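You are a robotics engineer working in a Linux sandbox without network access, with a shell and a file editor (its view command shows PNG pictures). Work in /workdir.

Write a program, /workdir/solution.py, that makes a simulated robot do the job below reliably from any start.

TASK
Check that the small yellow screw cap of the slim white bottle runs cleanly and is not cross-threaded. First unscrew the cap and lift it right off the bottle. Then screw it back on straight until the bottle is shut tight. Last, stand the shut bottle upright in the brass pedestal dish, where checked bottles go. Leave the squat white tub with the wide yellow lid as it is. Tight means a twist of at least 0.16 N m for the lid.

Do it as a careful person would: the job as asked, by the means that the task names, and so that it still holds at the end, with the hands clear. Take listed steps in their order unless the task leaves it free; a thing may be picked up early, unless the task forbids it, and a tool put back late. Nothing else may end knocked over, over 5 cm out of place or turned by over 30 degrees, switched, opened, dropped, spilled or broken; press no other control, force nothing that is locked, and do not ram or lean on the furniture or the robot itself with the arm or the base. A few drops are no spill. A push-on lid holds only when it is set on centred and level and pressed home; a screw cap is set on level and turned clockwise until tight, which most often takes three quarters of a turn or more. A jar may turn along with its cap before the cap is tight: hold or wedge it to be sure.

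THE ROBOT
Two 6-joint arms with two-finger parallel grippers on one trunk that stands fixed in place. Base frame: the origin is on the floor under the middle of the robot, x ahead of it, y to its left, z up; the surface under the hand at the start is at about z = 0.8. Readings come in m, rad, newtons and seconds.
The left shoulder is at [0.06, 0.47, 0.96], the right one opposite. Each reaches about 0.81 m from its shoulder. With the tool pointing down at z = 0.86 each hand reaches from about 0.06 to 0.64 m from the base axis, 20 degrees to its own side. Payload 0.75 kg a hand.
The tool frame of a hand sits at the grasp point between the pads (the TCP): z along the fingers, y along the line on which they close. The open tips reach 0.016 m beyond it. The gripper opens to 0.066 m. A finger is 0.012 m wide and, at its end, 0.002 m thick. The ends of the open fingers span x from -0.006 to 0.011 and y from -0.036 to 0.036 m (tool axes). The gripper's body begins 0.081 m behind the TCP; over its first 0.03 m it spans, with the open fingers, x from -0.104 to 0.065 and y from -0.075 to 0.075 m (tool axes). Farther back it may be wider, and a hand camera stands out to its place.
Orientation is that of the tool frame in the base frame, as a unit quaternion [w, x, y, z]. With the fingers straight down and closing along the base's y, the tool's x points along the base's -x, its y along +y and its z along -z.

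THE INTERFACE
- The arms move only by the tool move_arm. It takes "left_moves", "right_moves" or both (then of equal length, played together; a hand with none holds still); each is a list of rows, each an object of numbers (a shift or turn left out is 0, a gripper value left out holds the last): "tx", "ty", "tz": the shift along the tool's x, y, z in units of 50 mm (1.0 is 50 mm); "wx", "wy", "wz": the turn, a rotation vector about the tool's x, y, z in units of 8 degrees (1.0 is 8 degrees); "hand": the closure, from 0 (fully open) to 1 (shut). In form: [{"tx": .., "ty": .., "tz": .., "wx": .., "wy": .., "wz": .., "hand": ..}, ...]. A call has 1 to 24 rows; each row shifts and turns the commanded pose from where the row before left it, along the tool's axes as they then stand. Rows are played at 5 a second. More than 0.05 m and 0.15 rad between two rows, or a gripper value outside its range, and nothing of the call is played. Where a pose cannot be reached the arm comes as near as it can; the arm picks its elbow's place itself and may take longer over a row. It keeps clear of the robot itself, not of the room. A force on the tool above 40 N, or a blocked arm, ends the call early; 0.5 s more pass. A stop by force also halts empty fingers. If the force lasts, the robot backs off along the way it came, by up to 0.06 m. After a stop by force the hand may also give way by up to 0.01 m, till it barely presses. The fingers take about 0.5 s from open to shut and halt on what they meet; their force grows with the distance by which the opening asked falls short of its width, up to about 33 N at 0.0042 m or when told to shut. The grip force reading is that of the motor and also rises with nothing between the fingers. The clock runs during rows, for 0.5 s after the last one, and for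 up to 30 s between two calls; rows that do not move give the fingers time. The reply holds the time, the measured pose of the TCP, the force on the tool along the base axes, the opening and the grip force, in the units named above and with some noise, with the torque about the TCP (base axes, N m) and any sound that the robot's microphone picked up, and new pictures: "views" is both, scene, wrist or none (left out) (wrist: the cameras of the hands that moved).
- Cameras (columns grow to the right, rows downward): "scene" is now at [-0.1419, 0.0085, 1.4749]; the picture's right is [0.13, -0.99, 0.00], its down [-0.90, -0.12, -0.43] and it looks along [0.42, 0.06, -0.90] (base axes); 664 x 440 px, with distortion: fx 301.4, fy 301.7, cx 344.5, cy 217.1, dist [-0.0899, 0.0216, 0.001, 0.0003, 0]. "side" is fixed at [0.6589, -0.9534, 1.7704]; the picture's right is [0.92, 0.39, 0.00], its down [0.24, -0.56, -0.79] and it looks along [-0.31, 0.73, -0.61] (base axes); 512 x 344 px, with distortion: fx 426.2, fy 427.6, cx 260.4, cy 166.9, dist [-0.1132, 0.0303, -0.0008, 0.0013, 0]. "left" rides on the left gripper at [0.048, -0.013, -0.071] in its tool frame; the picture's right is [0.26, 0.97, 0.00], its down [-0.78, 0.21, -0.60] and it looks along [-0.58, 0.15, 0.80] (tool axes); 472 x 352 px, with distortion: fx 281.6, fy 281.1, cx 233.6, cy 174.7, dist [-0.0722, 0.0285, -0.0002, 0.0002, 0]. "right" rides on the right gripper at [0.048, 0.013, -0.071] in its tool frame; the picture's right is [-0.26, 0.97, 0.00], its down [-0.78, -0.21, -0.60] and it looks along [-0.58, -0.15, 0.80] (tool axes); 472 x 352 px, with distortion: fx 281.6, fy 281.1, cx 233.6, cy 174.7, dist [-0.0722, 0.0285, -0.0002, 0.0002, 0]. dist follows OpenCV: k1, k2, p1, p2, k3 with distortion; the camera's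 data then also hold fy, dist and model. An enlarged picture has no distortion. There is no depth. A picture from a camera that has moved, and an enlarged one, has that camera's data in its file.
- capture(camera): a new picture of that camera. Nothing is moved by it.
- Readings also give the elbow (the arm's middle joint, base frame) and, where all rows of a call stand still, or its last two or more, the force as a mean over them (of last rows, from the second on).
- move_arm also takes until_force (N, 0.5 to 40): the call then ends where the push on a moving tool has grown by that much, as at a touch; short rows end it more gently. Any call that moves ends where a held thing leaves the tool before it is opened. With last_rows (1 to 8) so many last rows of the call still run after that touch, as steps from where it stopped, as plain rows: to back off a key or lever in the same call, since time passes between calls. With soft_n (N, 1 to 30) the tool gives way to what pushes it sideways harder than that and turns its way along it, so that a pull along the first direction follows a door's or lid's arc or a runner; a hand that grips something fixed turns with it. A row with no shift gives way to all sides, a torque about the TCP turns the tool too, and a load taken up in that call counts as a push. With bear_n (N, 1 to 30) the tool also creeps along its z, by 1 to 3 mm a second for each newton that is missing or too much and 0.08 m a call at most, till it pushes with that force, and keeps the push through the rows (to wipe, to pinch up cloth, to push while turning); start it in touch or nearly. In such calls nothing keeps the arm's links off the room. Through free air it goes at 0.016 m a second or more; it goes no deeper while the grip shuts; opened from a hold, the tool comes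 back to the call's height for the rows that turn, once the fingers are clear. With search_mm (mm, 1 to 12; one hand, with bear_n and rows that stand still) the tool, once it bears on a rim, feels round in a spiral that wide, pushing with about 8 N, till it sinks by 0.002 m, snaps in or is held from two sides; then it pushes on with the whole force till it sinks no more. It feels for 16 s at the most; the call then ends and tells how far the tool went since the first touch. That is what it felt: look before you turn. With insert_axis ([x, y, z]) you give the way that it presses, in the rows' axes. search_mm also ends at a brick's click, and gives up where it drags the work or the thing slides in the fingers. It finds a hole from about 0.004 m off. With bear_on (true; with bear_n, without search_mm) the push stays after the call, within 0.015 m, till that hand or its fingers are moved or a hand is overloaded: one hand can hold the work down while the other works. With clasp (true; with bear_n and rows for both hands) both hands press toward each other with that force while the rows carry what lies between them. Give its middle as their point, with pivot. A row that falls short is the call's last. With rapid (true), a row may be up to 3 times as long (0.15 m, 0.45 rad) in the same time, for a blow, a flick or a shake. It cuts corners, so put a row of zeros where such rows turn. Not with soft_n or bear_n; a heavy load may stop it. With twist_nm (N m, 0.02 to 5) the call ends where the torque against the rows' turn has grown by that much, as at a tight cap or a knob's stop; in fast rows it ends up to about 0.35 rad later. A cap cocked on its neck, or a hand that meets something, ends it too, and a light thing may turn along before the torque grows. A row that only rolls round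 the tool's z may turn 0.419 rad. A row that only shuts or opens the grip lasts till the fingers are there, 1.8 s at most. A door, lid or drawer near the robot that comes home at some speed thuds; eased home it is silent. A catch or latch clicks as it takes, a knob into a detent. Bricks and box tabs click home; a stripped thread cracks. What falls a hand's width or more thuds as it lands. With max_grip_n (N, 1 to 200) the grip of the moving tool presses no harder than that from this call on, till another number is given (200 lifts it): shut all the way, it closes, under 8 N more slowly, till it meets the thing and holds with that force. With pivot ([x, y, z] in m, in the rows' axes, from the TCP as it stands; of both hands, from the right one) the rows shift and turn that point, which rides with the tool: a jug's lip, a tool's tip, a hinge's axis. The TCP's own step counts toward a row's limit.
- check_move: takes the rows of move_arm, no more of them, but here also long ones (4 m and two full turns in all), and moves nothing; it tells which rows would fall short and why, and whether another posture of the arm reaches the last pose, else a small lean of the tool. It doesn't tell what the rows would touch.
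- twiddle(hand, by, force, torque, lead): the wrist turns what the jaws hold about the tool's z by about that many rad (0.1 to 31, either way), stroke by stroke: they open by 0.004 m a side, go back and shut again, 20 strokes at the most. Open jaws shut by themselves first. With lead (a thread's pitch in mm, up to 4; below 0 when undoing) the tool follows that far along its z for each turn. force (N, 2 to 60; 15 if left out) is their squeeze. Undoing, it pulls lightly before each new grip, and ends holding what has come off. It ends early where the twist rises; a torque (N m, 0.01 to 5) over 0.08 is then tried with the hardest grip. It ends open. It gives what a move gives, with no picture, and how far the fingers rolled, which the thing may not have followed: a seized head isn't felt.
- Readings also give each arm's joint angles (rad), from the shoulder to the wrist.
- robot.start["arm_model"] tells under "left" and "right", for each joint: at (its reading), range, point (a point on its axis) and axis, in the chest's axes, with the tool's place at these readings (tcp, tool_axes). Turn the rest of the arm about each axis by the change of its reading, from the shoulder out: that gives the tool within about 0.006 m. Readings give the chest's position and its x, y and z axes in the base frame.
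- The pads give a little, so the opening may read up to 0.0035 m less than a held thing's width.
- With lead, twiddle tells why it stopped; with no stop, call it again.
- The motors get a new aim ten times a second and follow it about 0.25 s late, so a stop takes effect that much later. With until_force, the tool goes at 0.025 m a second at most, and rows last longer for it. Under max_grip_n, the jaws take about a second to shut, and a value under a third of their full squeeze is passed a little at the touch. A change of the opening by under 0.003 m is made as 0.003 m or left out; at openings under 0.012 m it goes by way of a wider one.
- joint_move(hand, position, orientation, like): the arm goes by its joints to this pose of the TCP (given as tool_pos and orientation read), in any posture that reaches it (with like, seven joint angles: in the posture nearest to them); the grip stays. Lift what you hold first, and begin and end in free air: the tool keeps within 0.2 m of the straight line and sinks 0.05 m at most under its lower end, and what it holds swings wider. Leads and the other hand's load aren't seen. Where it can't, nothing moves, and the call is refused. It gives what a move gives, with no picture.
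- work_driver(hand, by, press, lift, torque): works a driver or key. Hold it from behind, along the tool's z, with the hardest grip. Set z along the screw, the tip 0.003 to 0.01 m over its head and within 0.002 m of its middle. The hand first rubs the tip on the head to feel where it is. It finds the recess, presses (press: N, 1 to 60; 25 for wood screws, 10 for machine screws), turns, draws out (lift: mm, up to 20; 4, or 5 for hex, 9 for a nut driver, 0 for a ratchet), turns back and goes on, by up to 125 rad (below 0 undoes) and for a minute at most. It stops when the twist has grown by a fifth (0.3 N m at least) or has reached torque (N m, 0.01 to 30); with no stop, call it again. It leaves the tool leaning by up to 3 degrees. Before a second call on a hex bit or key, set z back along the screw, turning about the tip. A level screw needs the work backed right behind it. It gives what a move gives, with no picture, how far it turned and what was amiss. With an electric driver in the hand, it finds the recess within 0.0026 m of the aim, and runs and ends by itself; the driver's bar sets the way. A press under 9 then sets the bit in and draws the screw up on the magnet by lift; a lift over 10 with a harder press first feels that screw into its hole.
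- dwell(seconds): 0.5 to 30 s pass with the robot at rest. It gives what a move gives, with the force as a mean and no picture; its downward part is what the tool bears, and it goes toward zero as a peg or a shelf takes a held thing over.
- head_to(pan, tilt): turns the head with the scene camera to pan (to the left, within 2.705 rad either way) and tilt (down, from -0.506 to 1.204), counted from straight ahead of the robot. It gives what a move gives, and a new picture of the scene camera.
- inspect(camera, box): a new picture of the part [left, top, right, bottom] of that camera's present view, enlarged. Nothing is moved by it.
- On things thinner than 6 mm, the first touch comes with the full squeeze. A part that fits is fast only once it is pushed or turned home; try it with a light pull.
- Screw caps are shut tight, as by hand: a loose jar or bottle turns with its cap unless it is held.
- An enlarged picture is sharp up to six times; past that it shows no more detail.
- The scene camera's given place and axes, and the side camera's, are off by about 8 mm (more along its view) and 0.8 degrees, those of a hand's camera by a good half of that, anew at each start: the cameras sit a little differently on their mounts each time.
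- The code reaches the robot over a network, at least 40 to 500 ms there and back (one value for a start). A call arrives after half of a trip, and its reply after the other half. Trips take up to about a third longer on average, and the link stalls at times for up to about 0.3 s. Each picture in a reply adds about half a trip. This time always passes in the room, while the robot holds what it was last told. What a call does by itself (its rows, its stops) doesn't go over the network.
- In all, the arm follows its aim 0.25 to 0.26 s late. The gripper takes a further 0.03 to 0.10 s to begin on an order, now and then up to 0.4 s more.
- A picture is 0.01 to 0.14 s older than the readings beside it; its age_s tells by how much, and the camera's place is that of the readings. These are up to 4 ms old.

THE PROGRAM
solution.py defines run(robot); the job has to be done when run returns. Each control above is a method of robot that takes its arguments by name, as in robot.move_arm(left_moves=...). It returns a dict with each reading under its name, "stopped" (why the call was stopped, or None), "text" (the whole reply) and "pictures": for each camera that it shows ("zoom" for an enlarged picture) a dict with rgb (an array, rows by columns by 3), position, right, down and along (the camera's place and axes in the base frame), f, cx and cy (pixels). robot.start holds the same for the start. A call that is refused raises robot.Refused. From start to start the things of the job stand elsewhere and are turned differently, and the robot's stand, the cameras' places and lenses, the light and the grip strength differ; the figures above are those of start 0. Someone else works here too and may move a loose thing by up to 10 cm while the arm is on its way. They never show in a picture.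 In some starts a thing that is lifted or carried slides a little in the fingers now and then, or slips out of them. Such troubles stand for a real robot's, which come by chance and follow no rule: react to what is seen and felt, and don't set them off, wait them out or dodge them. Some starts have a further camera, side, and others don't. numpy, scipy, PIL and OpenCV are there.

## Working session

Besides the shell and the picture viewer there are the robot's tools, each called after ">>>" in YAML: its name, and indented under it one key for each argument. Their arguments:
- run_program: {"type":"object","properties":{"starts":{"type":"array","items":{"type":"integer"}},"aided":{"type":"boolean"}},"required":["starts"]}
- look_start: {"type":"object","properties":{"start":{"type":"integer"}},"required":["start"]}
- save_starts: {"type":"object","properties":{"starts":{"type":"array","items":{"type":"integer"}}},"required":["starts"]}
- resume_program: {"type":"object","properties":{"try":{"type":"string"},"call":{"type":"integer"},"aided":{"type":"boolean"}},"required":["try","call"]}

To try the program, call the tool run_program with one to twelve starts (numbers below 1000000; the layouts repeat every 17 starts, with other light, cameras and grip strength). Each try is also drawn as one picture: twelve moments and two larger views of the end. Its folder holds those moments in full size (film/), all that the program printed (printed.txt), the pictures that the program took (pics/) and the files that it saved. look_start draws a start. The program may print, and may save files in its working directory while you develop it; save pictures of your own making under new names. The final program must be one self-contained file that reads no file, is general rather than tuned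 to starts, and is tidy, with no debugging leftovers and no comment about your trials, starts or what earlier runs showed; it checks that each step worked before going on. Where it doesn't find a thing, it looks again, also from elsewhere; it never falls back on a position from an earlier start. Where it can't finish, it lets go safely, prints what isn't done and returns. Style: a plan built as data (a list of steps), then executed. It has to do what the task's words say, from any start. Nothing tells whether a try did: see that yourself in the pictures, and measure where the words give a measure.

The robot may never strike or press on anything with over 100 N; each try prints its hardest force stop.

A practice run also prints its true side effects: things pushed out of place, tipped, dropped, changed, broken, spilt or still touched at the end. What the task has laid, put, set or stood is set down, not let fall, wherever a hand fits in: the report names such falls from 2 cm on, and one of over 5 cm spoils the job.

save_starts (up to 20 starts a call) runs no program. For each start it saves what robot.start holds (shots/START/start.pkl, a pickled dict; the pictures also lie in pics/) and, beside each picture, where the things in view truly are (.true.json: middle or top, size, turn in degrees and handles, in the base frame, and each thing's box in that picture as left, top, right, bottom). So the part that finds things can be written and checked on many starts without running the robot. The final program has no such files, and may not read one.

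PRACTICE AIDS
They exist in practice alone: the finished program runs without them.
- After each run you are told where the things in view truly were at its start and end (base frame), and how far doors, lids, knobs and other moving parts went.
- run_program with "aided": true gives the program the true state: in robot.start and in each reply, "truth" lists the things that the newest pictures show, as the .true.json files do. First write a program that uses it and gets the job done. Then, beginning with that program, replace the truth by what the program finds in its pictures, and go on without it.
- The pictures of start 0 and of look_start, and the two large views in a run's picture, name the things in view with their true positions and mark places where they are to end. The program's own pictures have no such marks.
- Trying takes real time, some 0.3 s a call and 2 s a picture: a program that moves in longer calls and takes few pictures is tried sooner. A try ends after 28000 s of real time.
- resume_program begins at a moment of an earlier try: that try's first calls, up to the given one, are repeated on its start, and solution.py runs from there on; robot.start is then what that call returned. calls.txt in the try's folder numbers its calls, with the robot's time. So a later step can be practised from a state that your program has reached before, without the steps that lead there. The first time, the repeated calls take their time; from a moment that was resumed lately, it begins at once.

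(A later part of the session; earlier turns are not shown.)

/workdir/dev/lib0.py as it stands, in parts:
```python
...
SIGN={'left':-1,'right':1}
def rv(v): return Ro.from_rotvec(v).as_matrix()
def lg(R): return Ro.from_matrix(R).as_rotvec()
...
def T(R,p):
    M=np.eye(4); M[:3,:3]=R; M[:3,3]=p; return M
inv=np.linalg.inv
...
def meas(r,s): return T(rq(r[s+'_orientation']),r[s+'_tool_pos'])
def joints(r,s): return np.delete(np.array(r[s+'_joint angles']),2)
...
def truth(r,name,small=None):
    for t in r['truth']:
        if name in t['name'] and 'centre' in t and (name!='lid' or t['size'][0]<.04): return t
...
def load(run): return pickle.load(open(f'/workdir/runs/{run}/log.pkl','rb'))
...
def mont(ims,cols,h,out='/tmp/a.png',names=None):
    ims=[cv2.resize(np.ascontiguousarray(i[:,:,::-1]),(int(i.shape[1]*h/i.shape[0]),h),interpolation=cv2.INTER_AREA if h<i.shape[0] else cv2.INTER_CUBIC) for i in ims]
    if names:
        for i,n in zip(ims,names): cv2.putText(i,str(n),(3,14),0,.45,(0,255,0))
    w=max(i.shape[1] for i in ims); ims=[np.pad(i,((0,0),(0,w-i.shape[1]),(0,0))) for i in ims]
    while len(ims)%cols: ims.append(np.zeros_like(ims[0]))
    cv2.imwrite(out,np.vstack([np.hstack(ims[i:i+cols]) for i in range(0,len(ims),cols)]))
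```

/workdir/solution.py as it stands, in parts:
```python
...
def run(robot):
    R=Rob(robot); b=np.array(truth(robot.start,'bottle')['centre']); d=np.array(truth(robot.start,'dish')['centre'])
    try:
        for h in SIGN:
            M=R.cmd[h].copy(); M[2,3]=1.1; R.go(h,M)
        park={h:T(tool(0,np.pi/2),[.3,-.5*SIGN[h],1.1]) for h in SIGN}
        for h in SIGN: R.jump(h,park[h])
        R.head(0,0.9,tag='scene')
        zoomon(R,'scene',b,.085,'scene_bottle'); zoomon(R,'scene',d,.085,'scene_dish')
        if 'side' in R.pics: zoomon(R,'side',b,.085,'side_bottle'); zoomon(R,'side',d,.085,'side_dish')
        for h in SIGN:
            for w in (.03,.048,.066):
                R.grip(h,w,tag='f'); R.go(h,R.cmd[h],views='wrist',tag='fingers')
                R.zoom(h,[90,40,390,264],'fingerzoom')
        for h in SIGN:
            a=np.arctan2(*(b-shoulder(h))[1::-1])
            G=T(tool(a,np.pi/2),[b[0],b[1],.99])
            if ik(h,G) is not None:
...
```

```bash
cd /workdir; cat > dev/vis0.py <<'E'
from lib0 import *
from scipy.ndimage import map_coordinates
class View:
    def __init__(s,pic,pose=None):
        s.rgb=pic['rgb']; s.img=cv2.GaussianBlur(s.rgb.astype(np.float32),(0,0),.8)
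        s.h,s.w=s.rgb.shape[:2]
        s.f=np.array([pic['f'],pic.get('fy',pic['f'])]); s.c=np.array([pic['cx'],pic['cy']]); s.k=np.array(pic.get('dist',np.zeros(5)))
        A=np.stack([pic['right'],pic['down'],pic['along']],1); U,_,V=np.linalg.svd(A)
        s.pose=T(U@V,pic['position']) if pose is None else pose
    def project(s,X,pose=None):
        M=s.pose if pose is None else pose
        P=(np.asarray(X)-M[:3,3])@M[:3,:3]; n=P[...,:2]/np.maximum(P[...,2:],1e-3)
        x,y=n[...,0],n[...,1]; r=x*x+y*y; k=s.k; g=1+k[0]*r+k[1]*r*r+k[4]*r**3
        return np.stack([x*g+2*k[2]*x*y+k[3]*(r+2*x*x),y*g+k[2]*(r+2*y*y)+2*k[3]*x*y],-1)*s.f+s.c
    def sample(s,uv):
        uv=np.asarray(uv,np.float32); sh=uv.shape[:-1]; uv=uv.reshape(-1,sh[-1],2)
        return cv2.remap(s.img,uv[...,0],uv[...,1],cv2.INTER_LINEAR,borderMode=cv2.BORDER_REPLICATE).reshape(*sh,3)
    def inside(s,uv,m=2): return (uv[...,0]>m)&(uv[...,0]<s.w-1-m)&(uv[...,1]>m)&(uv[...,1]<s.h-1-m)
def camrel(r,h,pic):
    return inv(meas(r,h))@View(pic).pose
def se3(x): return T(rv(x[3:]),x[:3])
def draw(v,uv,col=(0,255,0),im=None,k=1):
    im=cv2.resize(v.rgb,None,fx=k,fy=k,interpolation=cv2.INTER_CUBIC) if im is None else im
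    for p in np.reshape(uv,(-1,2)):
        if np.abs(p).max()<1e4: cv2.circle(im,tuple(int(round(((a+.5)*k-.5)*16)) for a in p),14,col,-1,cv2.LINE_AA,4)
    return im
E
cat > /tmp/f.py <<'E'
import sys; sys.path.insert(0,'/workdir/dev')
from vis0 import *
rel={h:[] for h in SIGN}
for s in range(17):
    d=pickle.load(open(f'/workdir/shots/{s}/start.pkl','rb'))
    for h in SIGN:
        M=camrel(d,h,d['pictures'][h]); rel[h].append(np.r_[M[:3,3],lg(M[:3,:3])])
        if s<5: print(s,h,rel[h][-1],d['pictures'][h]['f'],d['pictures'][h]['rgb'].shape,d[h+'_gripper_width'])
for h in SIGN: print(np.mean(rel[h],0).round(5).tolist(),np.std(rel[h],0))
def pts(w):
    out=[]
    for s in (1,-1):
        V0=np.array([.005,s*(w/2+.002),.016]);V1=np.array([.005,s*w/2,.016]);V2=np.array([-.005,s*w/2,.016])
        t=np.linspace(0,1,10)[:,None]
        out+=[V0+t*np.array([.3,s*.35,-1])*.025,V1+t*(V2-V1),V2+t*np.array([-.3,0,-1])*.025]
    return np.concatenate(out)
ims=[]
for s in range(3):
  d=pickle.load(open(f'/workdir/shots/{s}/start.pkl','rb'))
  for h in SIGN:
    v=View(d['pictures'][h],camrel(d,h,d['pictures'][h])); ims.append(draw(v,v.project(pts(.066))))
mont(ims,3,352)
E
python3 /tmp/f.py
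```

```text
0 left [ 0.0478 -0.0129 -0.0706 -0.5436 -0.4172  1.2637] 281.6 (352, 472, 3) 0.066
0 right [ 0.0477  0.012  -0.0711 -0.4472 -0.5803  1.759 ] 281.6 (352, 472, 3) 0.066
1 left [ 0.0479 -0.0126 -0.0704 -0.5449 -0.419   1.2626] 281.6 (352, 472, 3) 0.066
1 right [ 0.0477  0.0123 -0.0712 -0.4457 -0.5813  1.7586] 281.6 (352, 472, 3) 0.066
2 left [ 0.048  -0.0129 -0.0708 -0.5455 -0.4163  1.2634] 281.6 (352, 472, 3) 0.0661
2 right [ 0.0477  0.013  -0.0708 -0.4517 -0.5816  1.7589] 281.6 (352, 472, 3) 0.0661
3 left [ 0.0482 -0.0124 -0.0706 -0.5448 -0.4187  1.2653] 281.6 (352, 472, 3) 0.0659
3 right [ 0.0483  0.0137 -0.0708 -0.4488 -0.583   1.7604] 281.6 (352, 472, 3) 0.0659
4 left [ 0.0483 -0.013  -0.0706 -0.5445 -0.4182  1.2651] 281.6 (352, 472, 3) 0.066
4 right [ 0.0475  0.0132 -0.0712 -0.4479 -0.5815  1.7605] 281.6 (352, 472, 3) 0.066
[0.04807, -0.01271, -0.07064, -0.54374, -0.41848, 1.2643] [0.0002 0.0002 0.0001 0.0012 0.001  0.0014]
[0.04782, 0.01273, -0.07089, -0.44805, -0.58198, 1.75968] [0.0007 0.0007 0.0008 0.0016 0.0009 0.0011]
```

View /tmp/a.png

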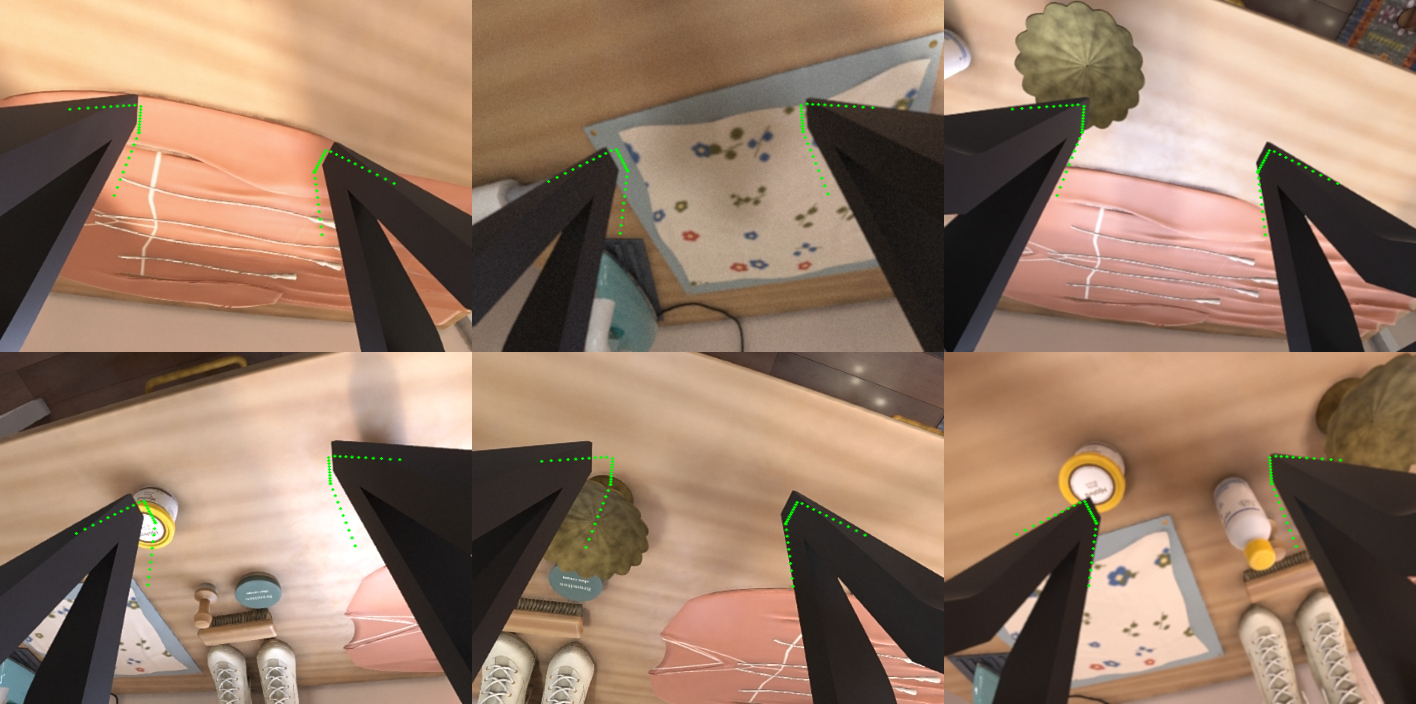

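```bash
cd /workdir; cat > dev/calib_fingers.py <<'E'
from vis0 import *
from scipy.optimize import least_squares
from scipy.sparse import lil_matrix
NOM={'left':se3(np.array([0.04807,-0.01271,-0.07064,-0.54374,-0.41848,1.2643])),'right':se3(np.array([0.04782,0.01273,-0.07089,-0.44805,-0.58198,1.75968]))}
def segs(m,w):
    a,b,za,zb,th,ax,ay,cx,cy,y0=m; out=[]
    for s in (1,-1):
        y=w/2+y0
        V0=np.array([a,s*(y+th),za]);V1=np.array([a,s*y,za]);V2=np.array([-b,s*y,zb])
        for P0,P1,t,sg in ((V0,V0+np.array([ax,s*ay,-1])*.03,np.linspace(.06,1,14),-1),(V1,V2,np.linspace(.2,.8,8),1),(V2,V2+np.array([-cx,s*cy,-1])*.03,np.linspace(.06,1,14),1)):
            out.append((P0+t[:,None]*(P1-P0),np.tile((P1-P0)*sg*s,(len(t),1))))
    return np.concatenate([o[0] for o in out]),np.concatenate([o[1] for o in out])
def edges(v,M,m,w,reach):
    X,D=segs(m,w); uv=v.project(X,M); t=v.project(X+D*1e-3,M)-uv; t/=np.linalg.norm(t,axis=1)[:,None]
    n=np.stack([-t[:,1],t[:,0]],1)
    o=np.arange(-reach-3,reach+3.01,.5)
    L=v.sample(uv[:,None]+o[None,:,None]*n[:,None]).mean(-1)
    G=np.log(L[:,8:]+15)-np.log(L[:,:-8]+15); G=G*np.clip(1.3-L[:,:-8]/120,.1,1); oo=o[4:-4]
    i=np.argmax(G[:,2:-2],1)+2; k=np.arange(len(i))
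    g=np.diff(L,axis=1); om=(o[1:]+o[:-1])/2
    W=np.maximum(g,0)**2*(np.abs(om[None]-oo[i][:,None])<2.6); d=(W*om).sum(1)/(W.sum(1)+1e-9)
    ok=(G[k,i]>.25)&v.inside(uv,4)
    return uv+d[:,None]*n,n,ok
if __name__=='__main__':
    data=[];keys={}
    for s in range(57):
        d=pickle.load(open(f'/workdir/shots/{s}/start.pkl','rb'))
        for h in SIGN: data.append((keys.setdefault((s,h),len(keys)),h,View(d['pictures'][h]),.066))
    for s in (0,1,12,15):
        L=load(f'005_start{s}')
        for i,l in enumerate(L):
            if l['tag']=='fingers':
                h=list(l['pics'])[0]; w=l['r'][h+'_gripper_width']
                data+=[(keys[s,h],h,View(l['pics'][h]),w),(keys[s,h],h,View(L[i+1]['pics']['zoom']),w)]
    m=np.array([.006,.004,.016,.016,.002,.35,.4,.1,0,0]); C=np.zeros((len(keys),6)); sig=np.r_[[.003]*3,[.005]*3]
    m0=m.copy(); ms=np.array([1,1,1,1,1,9,9,9,9,1])*.1
    for it,reach in enumerate((30,20,12,6,4,4,3)):
        E=[edges(v,NOM[h]@se3(C[k]),m,w,reach*v.f[0]/281.6) for k,h,v,w in data]
        def res(x):
            mm=x[:10]; CC=x[10:].reshape(-1,6)
            return np.concatenate([((v.project(segs(mm,w)[0],NOM[h]@se3(CC[k]))-e[0])*e[1]).sum(1)*e[2]/.3 for (k,h,v,w),e in zip(data,E)]+[(CC/sig).ravel(),(mm-m0)/ms])
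        S=lil_matrix((len(data)*72+C.size+10,10+C.size),dtype=int); S[:len(data)*72,:10]=1
        for i,(k,*_) in enumerate(data): S[i*72:i*72+72,10+6*k:16+6*k]=1
        for i in range(C.size): S[len(data)*72+i,10+i]=1
        for i in range(10): S[len(data)*72+C.size+i,i]=1
        x=np.r_[m,C.ravel()]
        from scipy.optimize._numdiff import approx_derivative, group_columns
        g=group_columns(S)
        for j in range(4):
            r=res(x); J=approx_derivative(res,x,method='2-point',abs_step=1e-7,sparsity=(S,g)).tocsr()
            w_=np.ones(len(r)); N=len(data)*72; w_[:N]=1/(1+(r[:N]/max(1.5,reach/1.5))**2)
            Jw=J.multiply(w_[:,None]).tocsr(); x=x-np.linalg.solve((Jw.T@J).toarray(),Jw.T@r)
        m=x[:10];C=x[10:].reshape(-1,6); r=res(x)[:N]
        print(reach,np.median(np.abs(r[r!=0]))*.3,m.round(5).tolist(),C.mean(0),C.std(0))
    print(np.sort([np.mean(np.abs(r[i*72:i*72+72][E[i][2]])<2) for i in range(len(data))])[:10])
    pickle.dump((m,{k:C[i] for k,i in keys.items()}),open('/workdir/dev/fingers.pkl','wb'))
    mont([draw(v,v.project(segs(m,w)[0],NOM[h]@se3(C[k]))) for k,h,v,w in data[2:5]+data[-12:-9]],3,352)
E
cd dev; time python3 calib_fingers.py
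```

```text
30 0.45105053944592455 [0.00842, 0.00192, 0.0158, 0.0142, 0.00107, 0.19919, 0.47898, 0.33967, 0.10143, 0.00016] [ 0.0016  0.0001  0.     -0.0026 -0.0119 -0.0013] [0.0028 0.0028 0.0054 0.0138 0.0388 0.0081]
20 0.17224696479688004 [0.00856, 0.00129, 0.01566, 0.016, 0.00224, 0.20341, 0.42412, 0.37432, 0.11318, 4e-05] [ 0.0014  0.0001  0.0001  0.0002 -0.0099 -0.0001] [0.0031 0.0028 0.0054 0.0083 0.0189 0.0054]
12 0.09347428039254634 [0.00865, 0.00116, 0.01554, 0.01564, 0.00218, 0.20436, 0.42209, 0.36367, 0.10224, -3e-05] [ 0.0005  0.      0.     -0.0003 -0.0018  0.0006] [0.0028 0.0028 0.0054 0.0053 0.0072 0.0056]
6 0.07598952367439997 [0.0087, 0.00109, 0.01547, 0.01555, 0.00216, 0.20373, 0.42382, 0.35696, 0.09735, -5e-05] [ 0.0001  0.      0.     -0.0005  0.001   0.0007] [0.0028 0.0028 0.0054 0.0049 0.0049 0.0057]
4 0.07495094314436818 [0.00871, 0.00108, 0.01546, 0.01553, 0.00215, 0.20367, 0.42402, 0.35624, 0.09704, -6e-05] [ 0.0001  0.      0.     -0.0005  0.001   0.0007] [0.0028 0.0028 0.0054 0.0048 0.0047 0.0057]
4 0.07450001389826927 [0.00871, 0.00108, 0.01546, 0.01553, 0.00215, 0.20372, 0.42389, 0.35627, 0.09704, -6e-05] [ 0.0001  0.      0.     -0.0005  0.001   0.0007] [0.0028 0.0028 0.0054 0.0048 0.0047 0.0057]
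3 0.07437998541952821 [0.00871, 0.00108, 0.01546, 0.01553, 0.00215, 0.20368, 0.42389, 0.35612, 0.09698, -6e-05] [ 0.0001  0.      0.     -0.0005  0.001   0.0007] [0.0028 0.0028 0.0054 0.0048 0.0046 0.0057]
[0.8254 0.8871 0.9444 0.9516 0.9577 0.9697 0.9718 0.9722 0.9722 0.9722]
real	0m12.763s
user	0m12.353s
sys	0m0.535s
```

View /tmp/a.png

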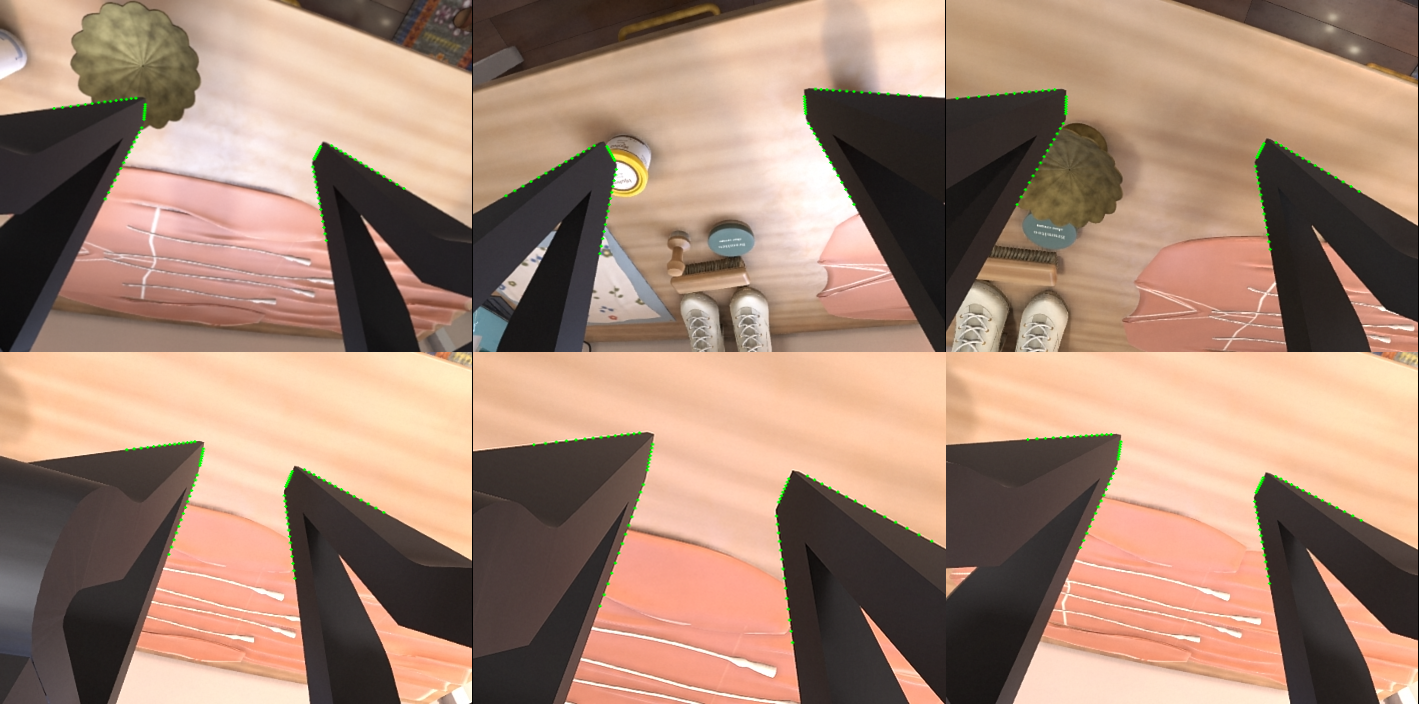

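```bash
cd /workdir; cat > dev/calib_bottle.py <<'E'
from vis0 import *
from calib_fingers import NOM
_,CAM=pickle.load(open('/workdir/dev/fingers.pkl','rb'))
PHI=np.linspace(0,2*np.pi,96,endpoint=False)
def rings(p): p=np.array(p); return np.stack([p[:,:1]*np.cos(PHI),p[:,:1]*np.sin(PHI),p[:,1:]+0*PHI],-1).reshape(-1,3)
def parts(m):
    rf,zf,z1,r2,z2,r3,rl,zl,rc,zc,r4,z4,rt,zt=m
    body=[(rf,0),(.024,zf),(.024,z1),(r2,z2),(r3,.108)]
    cap=[(rl,zl),(rl,zl+.001),(rc,zc),(r4,z4),(rt,zt)]
    return rings(body),rings(cap)
def outline(v,M,m,gap=5):
    out=[];H=[]
    for X in parts(m):
        uv=v.project(X@M[:3,:3].T+M[:3,3]); i=cv2.convexHull(uv.astype(np.float32),returnPoints=False)[:,0]
        P=uv[i]; Q=np.roll(P,-1,0); L=np.linalg.norm(Q-P,axis=1); S=np.r_[0,np.cumsum(L)]
        s=np.linspace(0,S[-1],90,endpoint=False); k=np.searchsorted(S,s,'right')-1; t=(s-S[k])/L[k]
        d=(Q-P)[k]/L[k,None]; n=np.stack([d[:,1],-d[:,0]],1)
        a,b=i[k],np.roll(i,-1)[k]
        out.append([a,b,t,n,X[a]+t[:,None]*(X[b]-X[a])]); H.append(P.astype(np.float32))
    cz=(inv(M)@v.pose)[2,3]; keep=[]
    for j,(a,b,t,n,X) in enumerate(out):
        uv=v.project(X@M[:3,:3].T+M[:3,3]); ok=v.inside(uv,5)
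        hid=np.array([cv2.pointPolygonTest(H[1-j],(float(p[0]),float(p[1])),True)>-3 for p in uv])
        if j==0: ok&=~hid&(X[:,2]<.107)
        elif cz<.118: ok&=~hid&~((X[:,2]<.1195)&(X[:,:2]@(inv(M)@v.pose)[:2,3]<0))
        out[j]=[o[ok] for o in out[j]]
    return out
def pts(o,m): return np.concatenate([X[a]+t[:,None]*(X[b]-X[a]) for X,(a,b,t,*_) in zip(parts(m),o)])
def edge(v,uv,n,iscap,reach):
    o=np.arange(-reach-3,reach+3.01,.5); C=v.sample(uv[:,None]+o[None,:,None]*n[:,None])
    S=(C[...,1]-C[...,2])/(C[...,1]+C[...,2]+20); Lg=np.log(C+25)
    D=Lg[:,6:]-Lg[:,:-6]; Dm=D.mean(-1,keepdims=True); G=np.sqrt(Dm[...,0]**2+4*((D-Dm)**2).sum(-1))
    G=np.where(iscap[:,None],(S[:,:-6]-S[:,6:])*1.5,G); oo=o[3:-3]
    Gs=np.minimum(G,.15+.3*G)*np.exp(-.5*(oo/reach*1.2)**2)
    i=np.argmax(Gs[:,3:-3],1)+3; k=np.arange(len(i))
    g=np.linalg.norm(np.diff(C,axis=1),axis=-1); om=(o[1:]+o[:-1])/2; d=oo[i]
    for _ in range(3):
        W=g**2*np.exp(-.5*((om[None]-d[:,None])/1.2)**2); d=(W*om).sum(1)/(W.sum(1)+1e-9)
    return d,G[k,i]>.05
def upd(M,x):
    N=M.copy(); c=M[:3,3]+M[:3,2]*.127; N[:3,:3]=rv([x[3],x[4],0])@M[:3,:3]; N[:3,3]=c+x[:3]-N[:3,2]*.127; return N
def step(v,M,m,reach):
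    o=outline(v,M,m); X=pts(o,m); n=np.concatenate([a[3] for a in o]); isc=np.r_[np.zeros(len(o[0][0]),bool),np.ones(len(o[1][0]),bool)]
    f=lambda M,X:v.project(X@M[:3,:3].T+M[:3,3]); uv=f(M,X)
    d,ok=edge(v,uv,n,isc,reach)
    J=np.stack([((f(upd(M,e*1e-6),X)-uv)*n).sum(1)/1e-6 for e in np.eye(5)],1)
    Jm=np.stack([((f(M,pts(o,m+e*1e-6))-uv)*n).sum(1)/1e-6 for e in np.eye(len(m))],1)
    return J,Jm,d,ok,uv,isc
def solve(J,d,ok,c,prior):
    x=np.zeros(J.shape[1])
    for _ in range(6):
        w=ok/(1+((d-J@x)/c)**2)**2; x=np.linalg.solve((J.T*w)@J/c**2+np.diag(prior),(J.T*w)@d/c**2)
    return x,w
def coarse(v,M,m):
    C=v.img; S=(C[...,1]-C[...,2])/(C[...,1]+C[...,2]+20)
    X=parts(m)[1]; uv=v.project(X@M[:3,:3].T+M[:3,3]); c=uv.mean(0); best=(-9,)
    for sc in (.85,.92,1,1.08,1.17):
        h=cv2.convexHull(((uv-c)*sc).astype(np.float32))[:,0]; r=int(np.abs(h).max()*1.25)+3
        a=np.zeros((2*r+1,2*r+1),np.float32);b=a.copy()
        cv2.fillConvexPoly(a,np.round(h+r).astype(np.int32),1);cv2.fillConvexPoly(b,np.round(h*1.22+r).astype(np.int32),1); b-=a
        F=cv2.filter2D(np.minimum(S,.5),-1,a/a.sum()-b/b.sum(),borderType=cv2.BORDER_REFLECT); y,x=np.unravel_index(F.argmax(),F.shape)
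        best=max(best,(F.max(),x,y,sc))
    _,x,y,sc=best; P=v.pose[:3,:3].T@(M[:3,3]+M[:3,2]*.127-v.pose[:3,3])
    P2=(P+np.r_[(np.array([x,y])-c)/v.f*P[2],0])/sc
    return upd(M,np.r_[v.pose[:3,:3]@(P2-P),0,0])
def fitpose(v,M,m):
    M=coarse(v,M,m)
    for reach in (25,25,18,12,8,5,3,3):
        J,Jm,d,ok,uv,isc=step(v,M,m,reach); x,w=solve(J,d,ok,max(.6,reach/4),[1e3]*3+[100]*2); M=upd(M,x)
    return M,w.mean()
if __name__=='__main__':
    m=np.array([.0225,.002,.087,.0232,.092,.0145,.0142,.118,.0139,.133,.0133,.1352,.012,.136]); m0=m.copy()
    D=[]
    for s in (0,1,12,15):
        L=load(f'005_start{s}'); b=np.array(truth(L[0]['r'],'bottle')['centre'])
        for i,l in enumerate(L):
            if l['tag'] in('topzoom','sidezoom_bottle','scene_bottle','side_bottle') and 'zoom' in l['pics']:
                v=View(l['pics']['zoom'])
                h=min(SIGN,key=lambda h:np.linalg.norm(meas(l['r'],h)[:3,3]-v.pose[:3,3]))
                if 'zoom' in l['tag']: v.pose=v.pose@se3(CAM[s,h])
                M,q=fitpose(v,T(np.eye(3),[b[0],b[1],.8]),m); D.append([v,M,(s,h,l['tag']),b,q])
    for it in range(8):
        A=np.diag(1/np.full(len(m),.001)**2); B=A@(m0-m); A[-1,-1]+=1e7
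        for d_ in D:
            v,M=d_[:2]
            for k in range(2):
                J,Jm,d,ok,uv,isc=step(v,M,m,4); x,w=solve(J,d,ok,.8,[1e3]*3+[100]*2); M=upd(M,x)
            d_[1]=M; d_[4]=w.mean()
            if w.mean()<.4: continue
            Pj=np.diag(w)-(J*w[:,None])@np.linalg.solve((J.T*w)@J+np.eye(5),(J.T*w))
            A+=Jm.T@Pj@Jm; B+=Jm.T@Pj@d
        m=m+np.linalg.solve(A,B); print(m.round(5).tolist(),np.mean([d[4] for d in D]))
    for v,M,k,b,q in D: print(k,'%.2f'%q,np.round((M[:3,3]+M[:3,2]*.127-[b[0],b[1],.927])*1e3,1),np.degrees(M[:2,2]).round(1))
    pickle.dump(m,open('/workdir/dev/bottle.pkl','wb'))
    mont([draw(v,step(v,M,m,3)[4]) for v,M,*_ in D[::4]][:12],4,352)
E
cd dev; time python3 calib_bottle.py
```

```text
[0.02234, 0.00231, 0.08628, 0.02316, 0.09166, 0.01403, 0.01392, 0.1181, 0.0136, 0.13314, 0.01308, 0.13511, 0.01201, 0.13587] 0.5942044699581486
[0.02215, 0.00268, 0.08554, 0.02318, 0.09143, 0.01365, 0.01379, 0.11826, 0.01346, 0.13326, 0.01297, 0.13513, 0.01206, 0.13584] 0.6780782926260119
[0.02196, 0.00301, 0.08493, 0.02318, 0.09138, 0.01342, 0.01372, 0.11839, 0.01339, 0.13333, 0.01292, 0.1352, 0.01211, 0.13585] 0.7150541008142599
[0.02184, 0.00324, 0.08448, 0.02318, 0.09138, 0.01328, 0.01369, 0.11847, 0.01336, 0.13338, 0.01289, 0.13524, 0.01213, 0.13587] 0.7270402762893329
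[0.02176, 0.00336, 0.08416, 0.02319, 0.09136, 0.01322, 0.01367, 0.11852, 0.01334, 0.1334, 0.01288, 0.13527, 0.01214, 0.13589] 0.7325726100666685
[0.02171, 0.00345, 0.08395, 0.02319, 0.09131, 0.01318, 0.01367, 0.11849, 0.01334, 0.13336, 0.01288, 0.13524, 0.01206, 0.13592] 0.7330099254989003
[0.02171, 0.00346, 0.08381, 0.0232, 0.09128, 0.01317, 0.01366, 0.1185, 0.01333, 0.13334, 0.01288, 0.13524, 0.01204, 0.13593] 0.7332385609905314
[0.02171, 0.00347, 0.08375, 0.0232, 0.09126, 0.01317, 0.01366, 0.11851, 0.01333, 0.13333, 0.01288, 0.13523, 0.01202, 0.13594] 0.733363415784791
(0, 'left', 'scene_bottle') 0.57 [1.2 3.  2.9] [-0.6 -0.1]
(0, 'right', 'side_bottle') 0.67 [-3.7  3.6 13.4] [ 0.1 -1.3]
(0, 'left', 'topzoom') 0.70 [-4.6 -0.7  2.7] [2.1 1.2]
(0, 'left', 'topzoom') 0.70 [-3.7 -0.4  2.5] [2.  1.1]
(0, 'left', 'topzoom') 0.71 [-3.6 -1.3  2.9] [2.1 1.1]
(0, 'left', 'topzoom') 0.84 [-2.8 -1.6  3. ] [2.1 1.2]
(0, 'left', 'topzoom') 0.72 [-3.6 -0.6  2.7] [2.1 1. ]
(0, 'left', 'topzoom') 0.74 [-2.6 -0.5  2.3] [2.  1.2]
(0, 'left', 'topzoom') 0.72 [-3.6 -0.2  2.5] [2.1 1.1]
(0, 'right', 'sidezoom_bottle') 0.74 [ 1.1 -7.  -3.6] [0.  0.7]
(0, 'right', 'sidezoom_bottle') 0.42 [ 8.7  7.3 -5. ] [0.9 8.3]
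(0, 'right', 'sidezoom_bottle') 0.43 [ 7.  -3.4 -5.3] [-3.4  5.6]
(1, 'right', 'scene_bottle') 0.62 [ 5.6  4.4 13.7] [-1.5 -0.9]
(1, 'left', 'side_bottle') 0.77 [-5.4  0.6  4.2] [-0.   0.2]
(1, 'left', 'topzoom') 0.74 [-2.3 -1.5  3.6] [1.  2.1]
(1, 'left', 'topzoom') 0.71 [-1.9 -1.1  3.4] [1.  2.1]
(1, 'left', 'topzoom') 0.74 [-2.1 -2.   3.5] [1.1 2.3]
(1, 'left', 'topzoom') 0.82 [-1.3 -2.3  3.7] [1.  2.3]
(1, 'left', 'topzoom') 0.73 [-2.  -1.5  3.4] [1.  2.1]
(1, 'left', 'topzoom') 0.79 [-1.2 -1.7  3.1] [1.  2.2]
(1, 'left', 'topzoom') 0.72 [-2.2 -1.3  3.6] [1. 2.]
(1, 'left', 'sidezoom_bottle') 0.84 [-2.9  0.7  5.8] [-0.1  1.6]
(1, 'left', 'sidezoom_bottle') 0.71 [2.5 5.1 5.4] [-0.6  0.4]
(1, 'left', 'sidezoom_bottle') 0.73 [2.4 8.4 5. ] [0.1 0.2]
(1, 'right', 'sidezoom_bottle') 0.60 [ 1.2 -4.2 10.2] [ 2.6 -3.9]
(1, 'right', 'sidezoom_bottle') 0.59 [13.1 -8.4 10. ] [ 3.8 -1.9]
(1, 'right', 'sidezoom_bottle') 0.64 [ 15.1 -16.    8.9] [ 2.6 -3.5]
(12, 'left', 'scene_bottle') 0.76 [-13.6 -11.3   5.8] [0.9 0.1]
(12, 'left', 'side_bottle') 0.87 [5.2 0.5 4.8] [0.1 0.5]
(12, 'right', 'topzoom') 0.69 [ 0.3 -3.9 -2.9] [2.  0.5]
(12, 'right', 'topzoom') 0.70 [ 1.3 -3.8 -3.2] [2.  0.5]
(12, 'right', 'topzoom') 0.76 [-1.4 -2.9 -2.7] [1.9 0.5]
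(12, 'right', 'topzoom') 0.85 [-2.4 -4.9 -2.6] [1.9 0.4]
(12, 'right', 'topzoom') 0.69 [ 1.1 -4.  -3.3] [2.  0.5]
(12, 'right', 'topzoom') 0.83 [ 0.1 -6.3 -3. ] [1.9 0.4]
(12, 'right', 'topzoom') 0.71 [ 1.3 -3.8 -3.1] [2.  0.5]
(12, 'left', 'sidezoom_bottle') 0.76 [2.7 4.1 3.9] [2.  1.6]
(12, 'left', 'sidezoom_bottle') 0.72 [7.2 7.1 2.8] [2.7 0.9]
(12, 'left', 'sidezoom_bottle') 0.78 [8.7 7.8 2.6] [3.4 0.2]
(15, 'left', 'scene_bottle') 0.78 [-5.5 -4.9  3.3] [0.5 0.2]
(15, 'left', 'side_bottle') 0.75 [ 3.3 -6.8  3.1] [-0.1  0.6]
(15, 'right', 'topzoom') 0.85 [-1.5  1.   1.2] [ 0.2 -0.4]
(15, 'right', 'topzoom') 0.84 [-1.1  0.6  1.3] [ 0.2 -0.4]
(15, 'right', 'topzoom') 0.77 [0.  0.5 0.8] [ 0.3 -0.4]
(15, 'right', 'topzoom') 0.78 [0.3 1.6 1. ] [ 0.2 -0.4]
(15, 'right', 'topzoom') 0.85 [-1.1  0.4  1. ] [ 0.2 -0.4]
(15, 'right', 'topzoom') 0.83 [-1.   1.8  1. ] [ 0.3 -0.4]
(15, 'right', 'topzoom') 0.84 [-1.2  0.7  1.2] [ 0.2 -0.3]
(15, 'left', 'sidezoom_bottle') 0.79 [  1.2   4.9 -10.2] [-1.6 -3.5]
(15, 'left', 'sidezoom_bottle') 0.68 [-11.6  -5.9 -13.3] [-0.3 -3.6]
(15, 'left', 'sidezoom_bottle') 0.81 [-17.  -11.6 -14.8] [ 0.8 -4.8]
real	0m6.312s
user	0m6.270s
sys	0m0.147s
```

View /tmp/a.png

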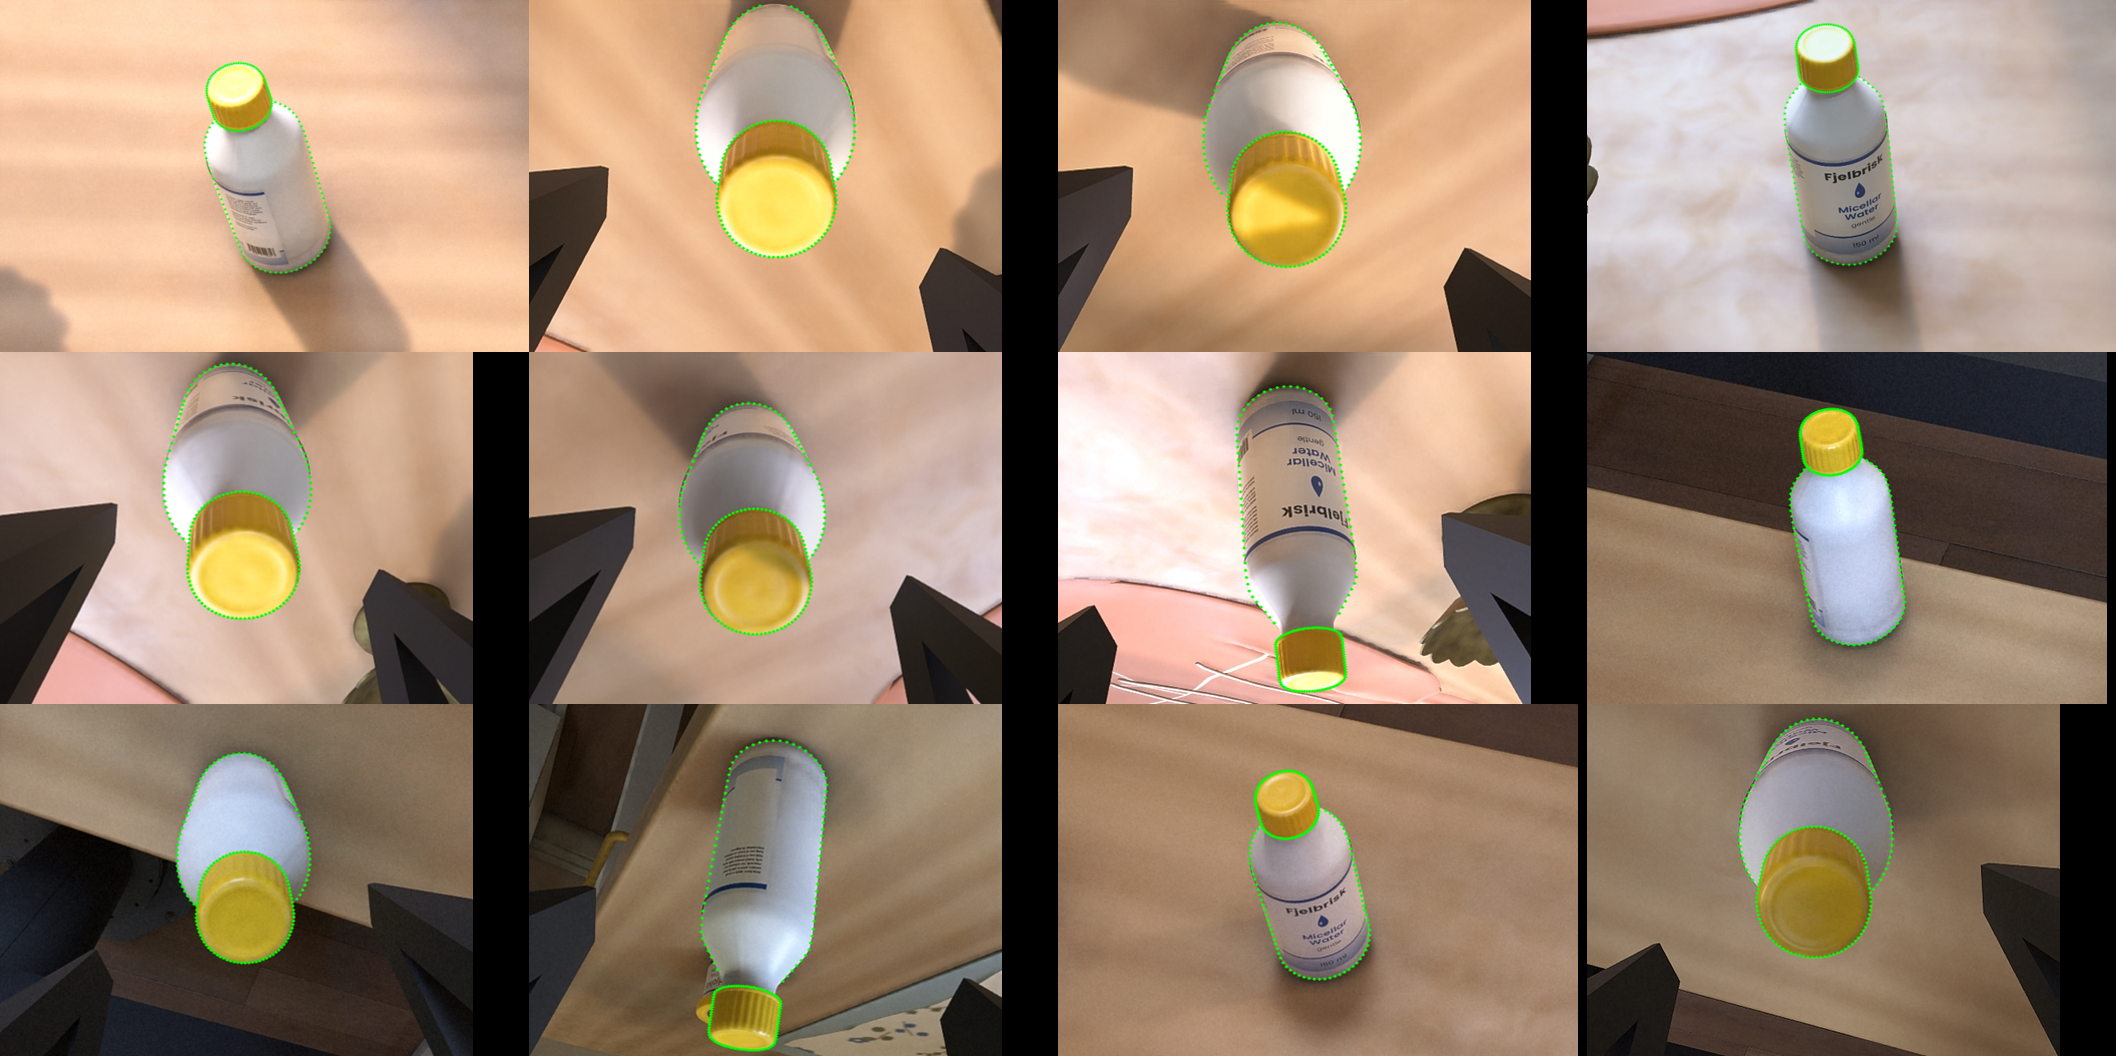

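```bash
cd /workdir/dev; cat > /tmp/f.py <<'E'
import sys; sys.path.insert(0,'/workdir/dev')
from calib_fingers import *
m,CAM=pickle.load(open('/workdir/dev/fingers.pkl','rb'))
sig=np.r_[[.003]*3,[.005]*3]
ims=[]
for s,h in ((12,'right'),(15,'right')):
  print(CAM[s,h]*1e3)
  for l in load(f'005_start{s}'):
    if l['tag'] in('top','fingers') and h in l['pics']:
        v=View(l['pics'][h]); w=l['r'][h+'_gripper_width']; c=CAM[s,h].copy()
        for it in range(4):
            e=edges(v,NOM[h]@se3(c),m,w,5)
            r=least_squares(lambda c:np.r_[((v.project(segs(m,w)[0],NOM[h]@se3(c))-e[0])*e[1]).sum(1)*e[2]/.2,c/sig],c,loss='cauchy',x_scale=1e-3); c=r.x
        tip=(NOM[h]@se3(c)@inv(NOM[h]@se3(CAM[s,h])))@[0,0,.04,1]
        print(l['tag'],w,(c*1e3).round(1),e[2].sum(),(tip[:3]-[0,0,.04])*1e3, (camrel(l['r'],h,l['pics'][h])[:3,3]-NOM[h][:3,3])*1e3,joints(l['r'],h))
E
python3 /tmp/f.py
```

```text
[  1.6823  -0.6561 -11.7887   1.2459   1.7491  -3.3355]
fingers 0.03 [  0.7  -0.7 -11.4   2.   10.8  -5.5] 71 [-0.1632  0.105   0.3277] [-2.6409 -1.5833  3.502 ] [-0.122 -0.361  1.824 -0.002  1.7   -0.122]
fingers 0.0481 [  1.6  -0.6 -12.    1.2   3.3  -3.5] 72 [ 0.0355  0.0831 -0.184 ] [-2.6411 -1.6833  3.5018] [-0.124 -0.361  1.824 -0.002  1.702 -0.122]
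fingers 0.0659 [  1.7  -0.8 -11.6  -0.3   1.5  -3.6] 71 [-0.1795 -0.0302  0.1566] [-2.7409 -1.5831  3.5   ] [-0.124 -0.361  1.824 -0.002  1.702 -0.122]
top 0.0659 [  1.9  -0.8 -11.5   0.3   0.2  -3.6] 72 [-0.1798 -0.0469  0.2631] [-2.1601 -1.1746  3.5614] [ 0.756  0.124  1.649  0.003  1.375 -0.003]
top 0.0659 [  1.9  -0.8 -11.5   0.2   0.4  -3.6] 71 [-0.1818 -0.0426  0.2616] [-2.0914 -1.2472  3.5617] [ 0.756  0.143  1.693  0.003  1.312 -0.003]
top 0.0659 [  2.6  -0.3 -12.6   3.   -2.5  -0.3] 40 [ 0.2455  0.4791 -0.7633] [-2.1134 -0.2473  3.5337] [ 0.759  0.143  1.705  0.     1.302 -1.569]
top 0.0659 [  2.1  -0.8 -11.6  -0.3  -1.4  -3.6] 46 [-0.1847 -0.0887  0.1544] [-2.7576 -0.256   3.4128] [ 0.759  0.145  1.707  0.     1.302 -2.995]
top 0.0659 [  1.9  -0.8 -11.5  -0.2   0.4  -3.5] 72 [-0.1936 -0.0436  0.2556] [-2.0828 -1.3984  3.471 ] [ 0.759  0.145  1.707  0.     1.302 -0.012]
top 0.0659 [  1.9  -0.9 -11.5  -0.8   0.6  -3.5] 68 [-0.2378 -0.046   0.2102] [-2.7899 -1.4208  3.7429] [0.759 0.145 1.707 0.003 1.302 1.56 ]
top 0.0659 [  1.8  -0.8 -11.5   0.2   0.7  -3.6] 72 [-0.1748 -0.04    0.2385] [-1.9728 -0.9554  3.653 ] [ 0.759  0.147  1.707  0.003  1.304 -0.003]
[ 1.2181  0.8747  1.4055 -0.3492 -1.0839 -6.689 ]
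fingers 0.0299 [ 1.3  0.9  1.7  0.3 -1.3 -6.1] 72 [-0.0863  0.0113  0.2215] [-0.1416  0.5005 -0.3003] [-0.124 -0.36   1.822  0.002  1.702 -0.124]
fingers 0.0479 [ 1.3  0.8  1.5 -1.5 -1.2 -6.5] 72 [-0.1271  0.0038  0.103 ] [-0.2438  0.4999 -0.2026] [-0.124 -0.36   1.822  0.002  1.703 -0.124]
fingers 0.066 [ 1.2  0.8  1.4 -1.8 -1.1 -6.9] 72 [-0.0781  0.004  -0.0313] [-0.2438  0.4999 -0.2026] [-0.124 -0.36   1.822  0.002  1.703 -0.124]
top 0.066 [ 1.3  0.8  1.4 -2.1 -2.  -6.8] 72 [-0.1012 -0.0057 -0.0135] [-0.4146 -0.0158 -0.1151] [0.709 0.291 1.417 0.002 1.438 0.   ]
top 0.066 [ 1.3  0.8  1.4 -2.1 -1.6 -6.8] 72 [-0.09    0.003  -0.0456] [-0.566  -0.1459 -0.2159] [0.709 0.304 1.471 0.002 1.372 0.   ]
top 0.066 [ 1.1  0.9  1.4 -0.9  0.  -6.6] 63 [-0.0629  0.0231 -0.0213] [ 0.0671 -0.7135  0.1468] [ 0.712  0.311  1.471  0.002  1.375 -1.567]
top 0.066 [ 1.5  0.7  1.4 -3.1 -3.1 -6.3] 58 [-0.1287 -0.0104  0.0016] [ 1.0527 -0.0988 -0.134 ] [ 0.712  0.311  1.471  0.002  1.375 -3.   ]
top 0.066 [ 1.3  0.8  1.4 -2.1 -1.8 -6.8] 72 [-0.093  -0.0026 -0.0339] [-0.4637 -0.03   -0.0203] [ 0.712  0.312  1.471  0.002  1.372 -0.01 ]
top 0.066 [ 1.4  0.7  1.4 -2.3 -2.5 -6.8] 72 [-0.1037 -0.0081 -0.0371] [ 0.1754  0.7344 -0.4075] [0.712 0.312 1.473 0.003 1.368 1.564]
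top 0.066 [ 1.3  0.8  1.4 -2.1 -1.7 -6.8] 72 [-0.0925  0.     -0.0442] [-0.5931  0.3115 -0.2171] [0.712 0.312 1.471 0.    1.379 0.003]
```

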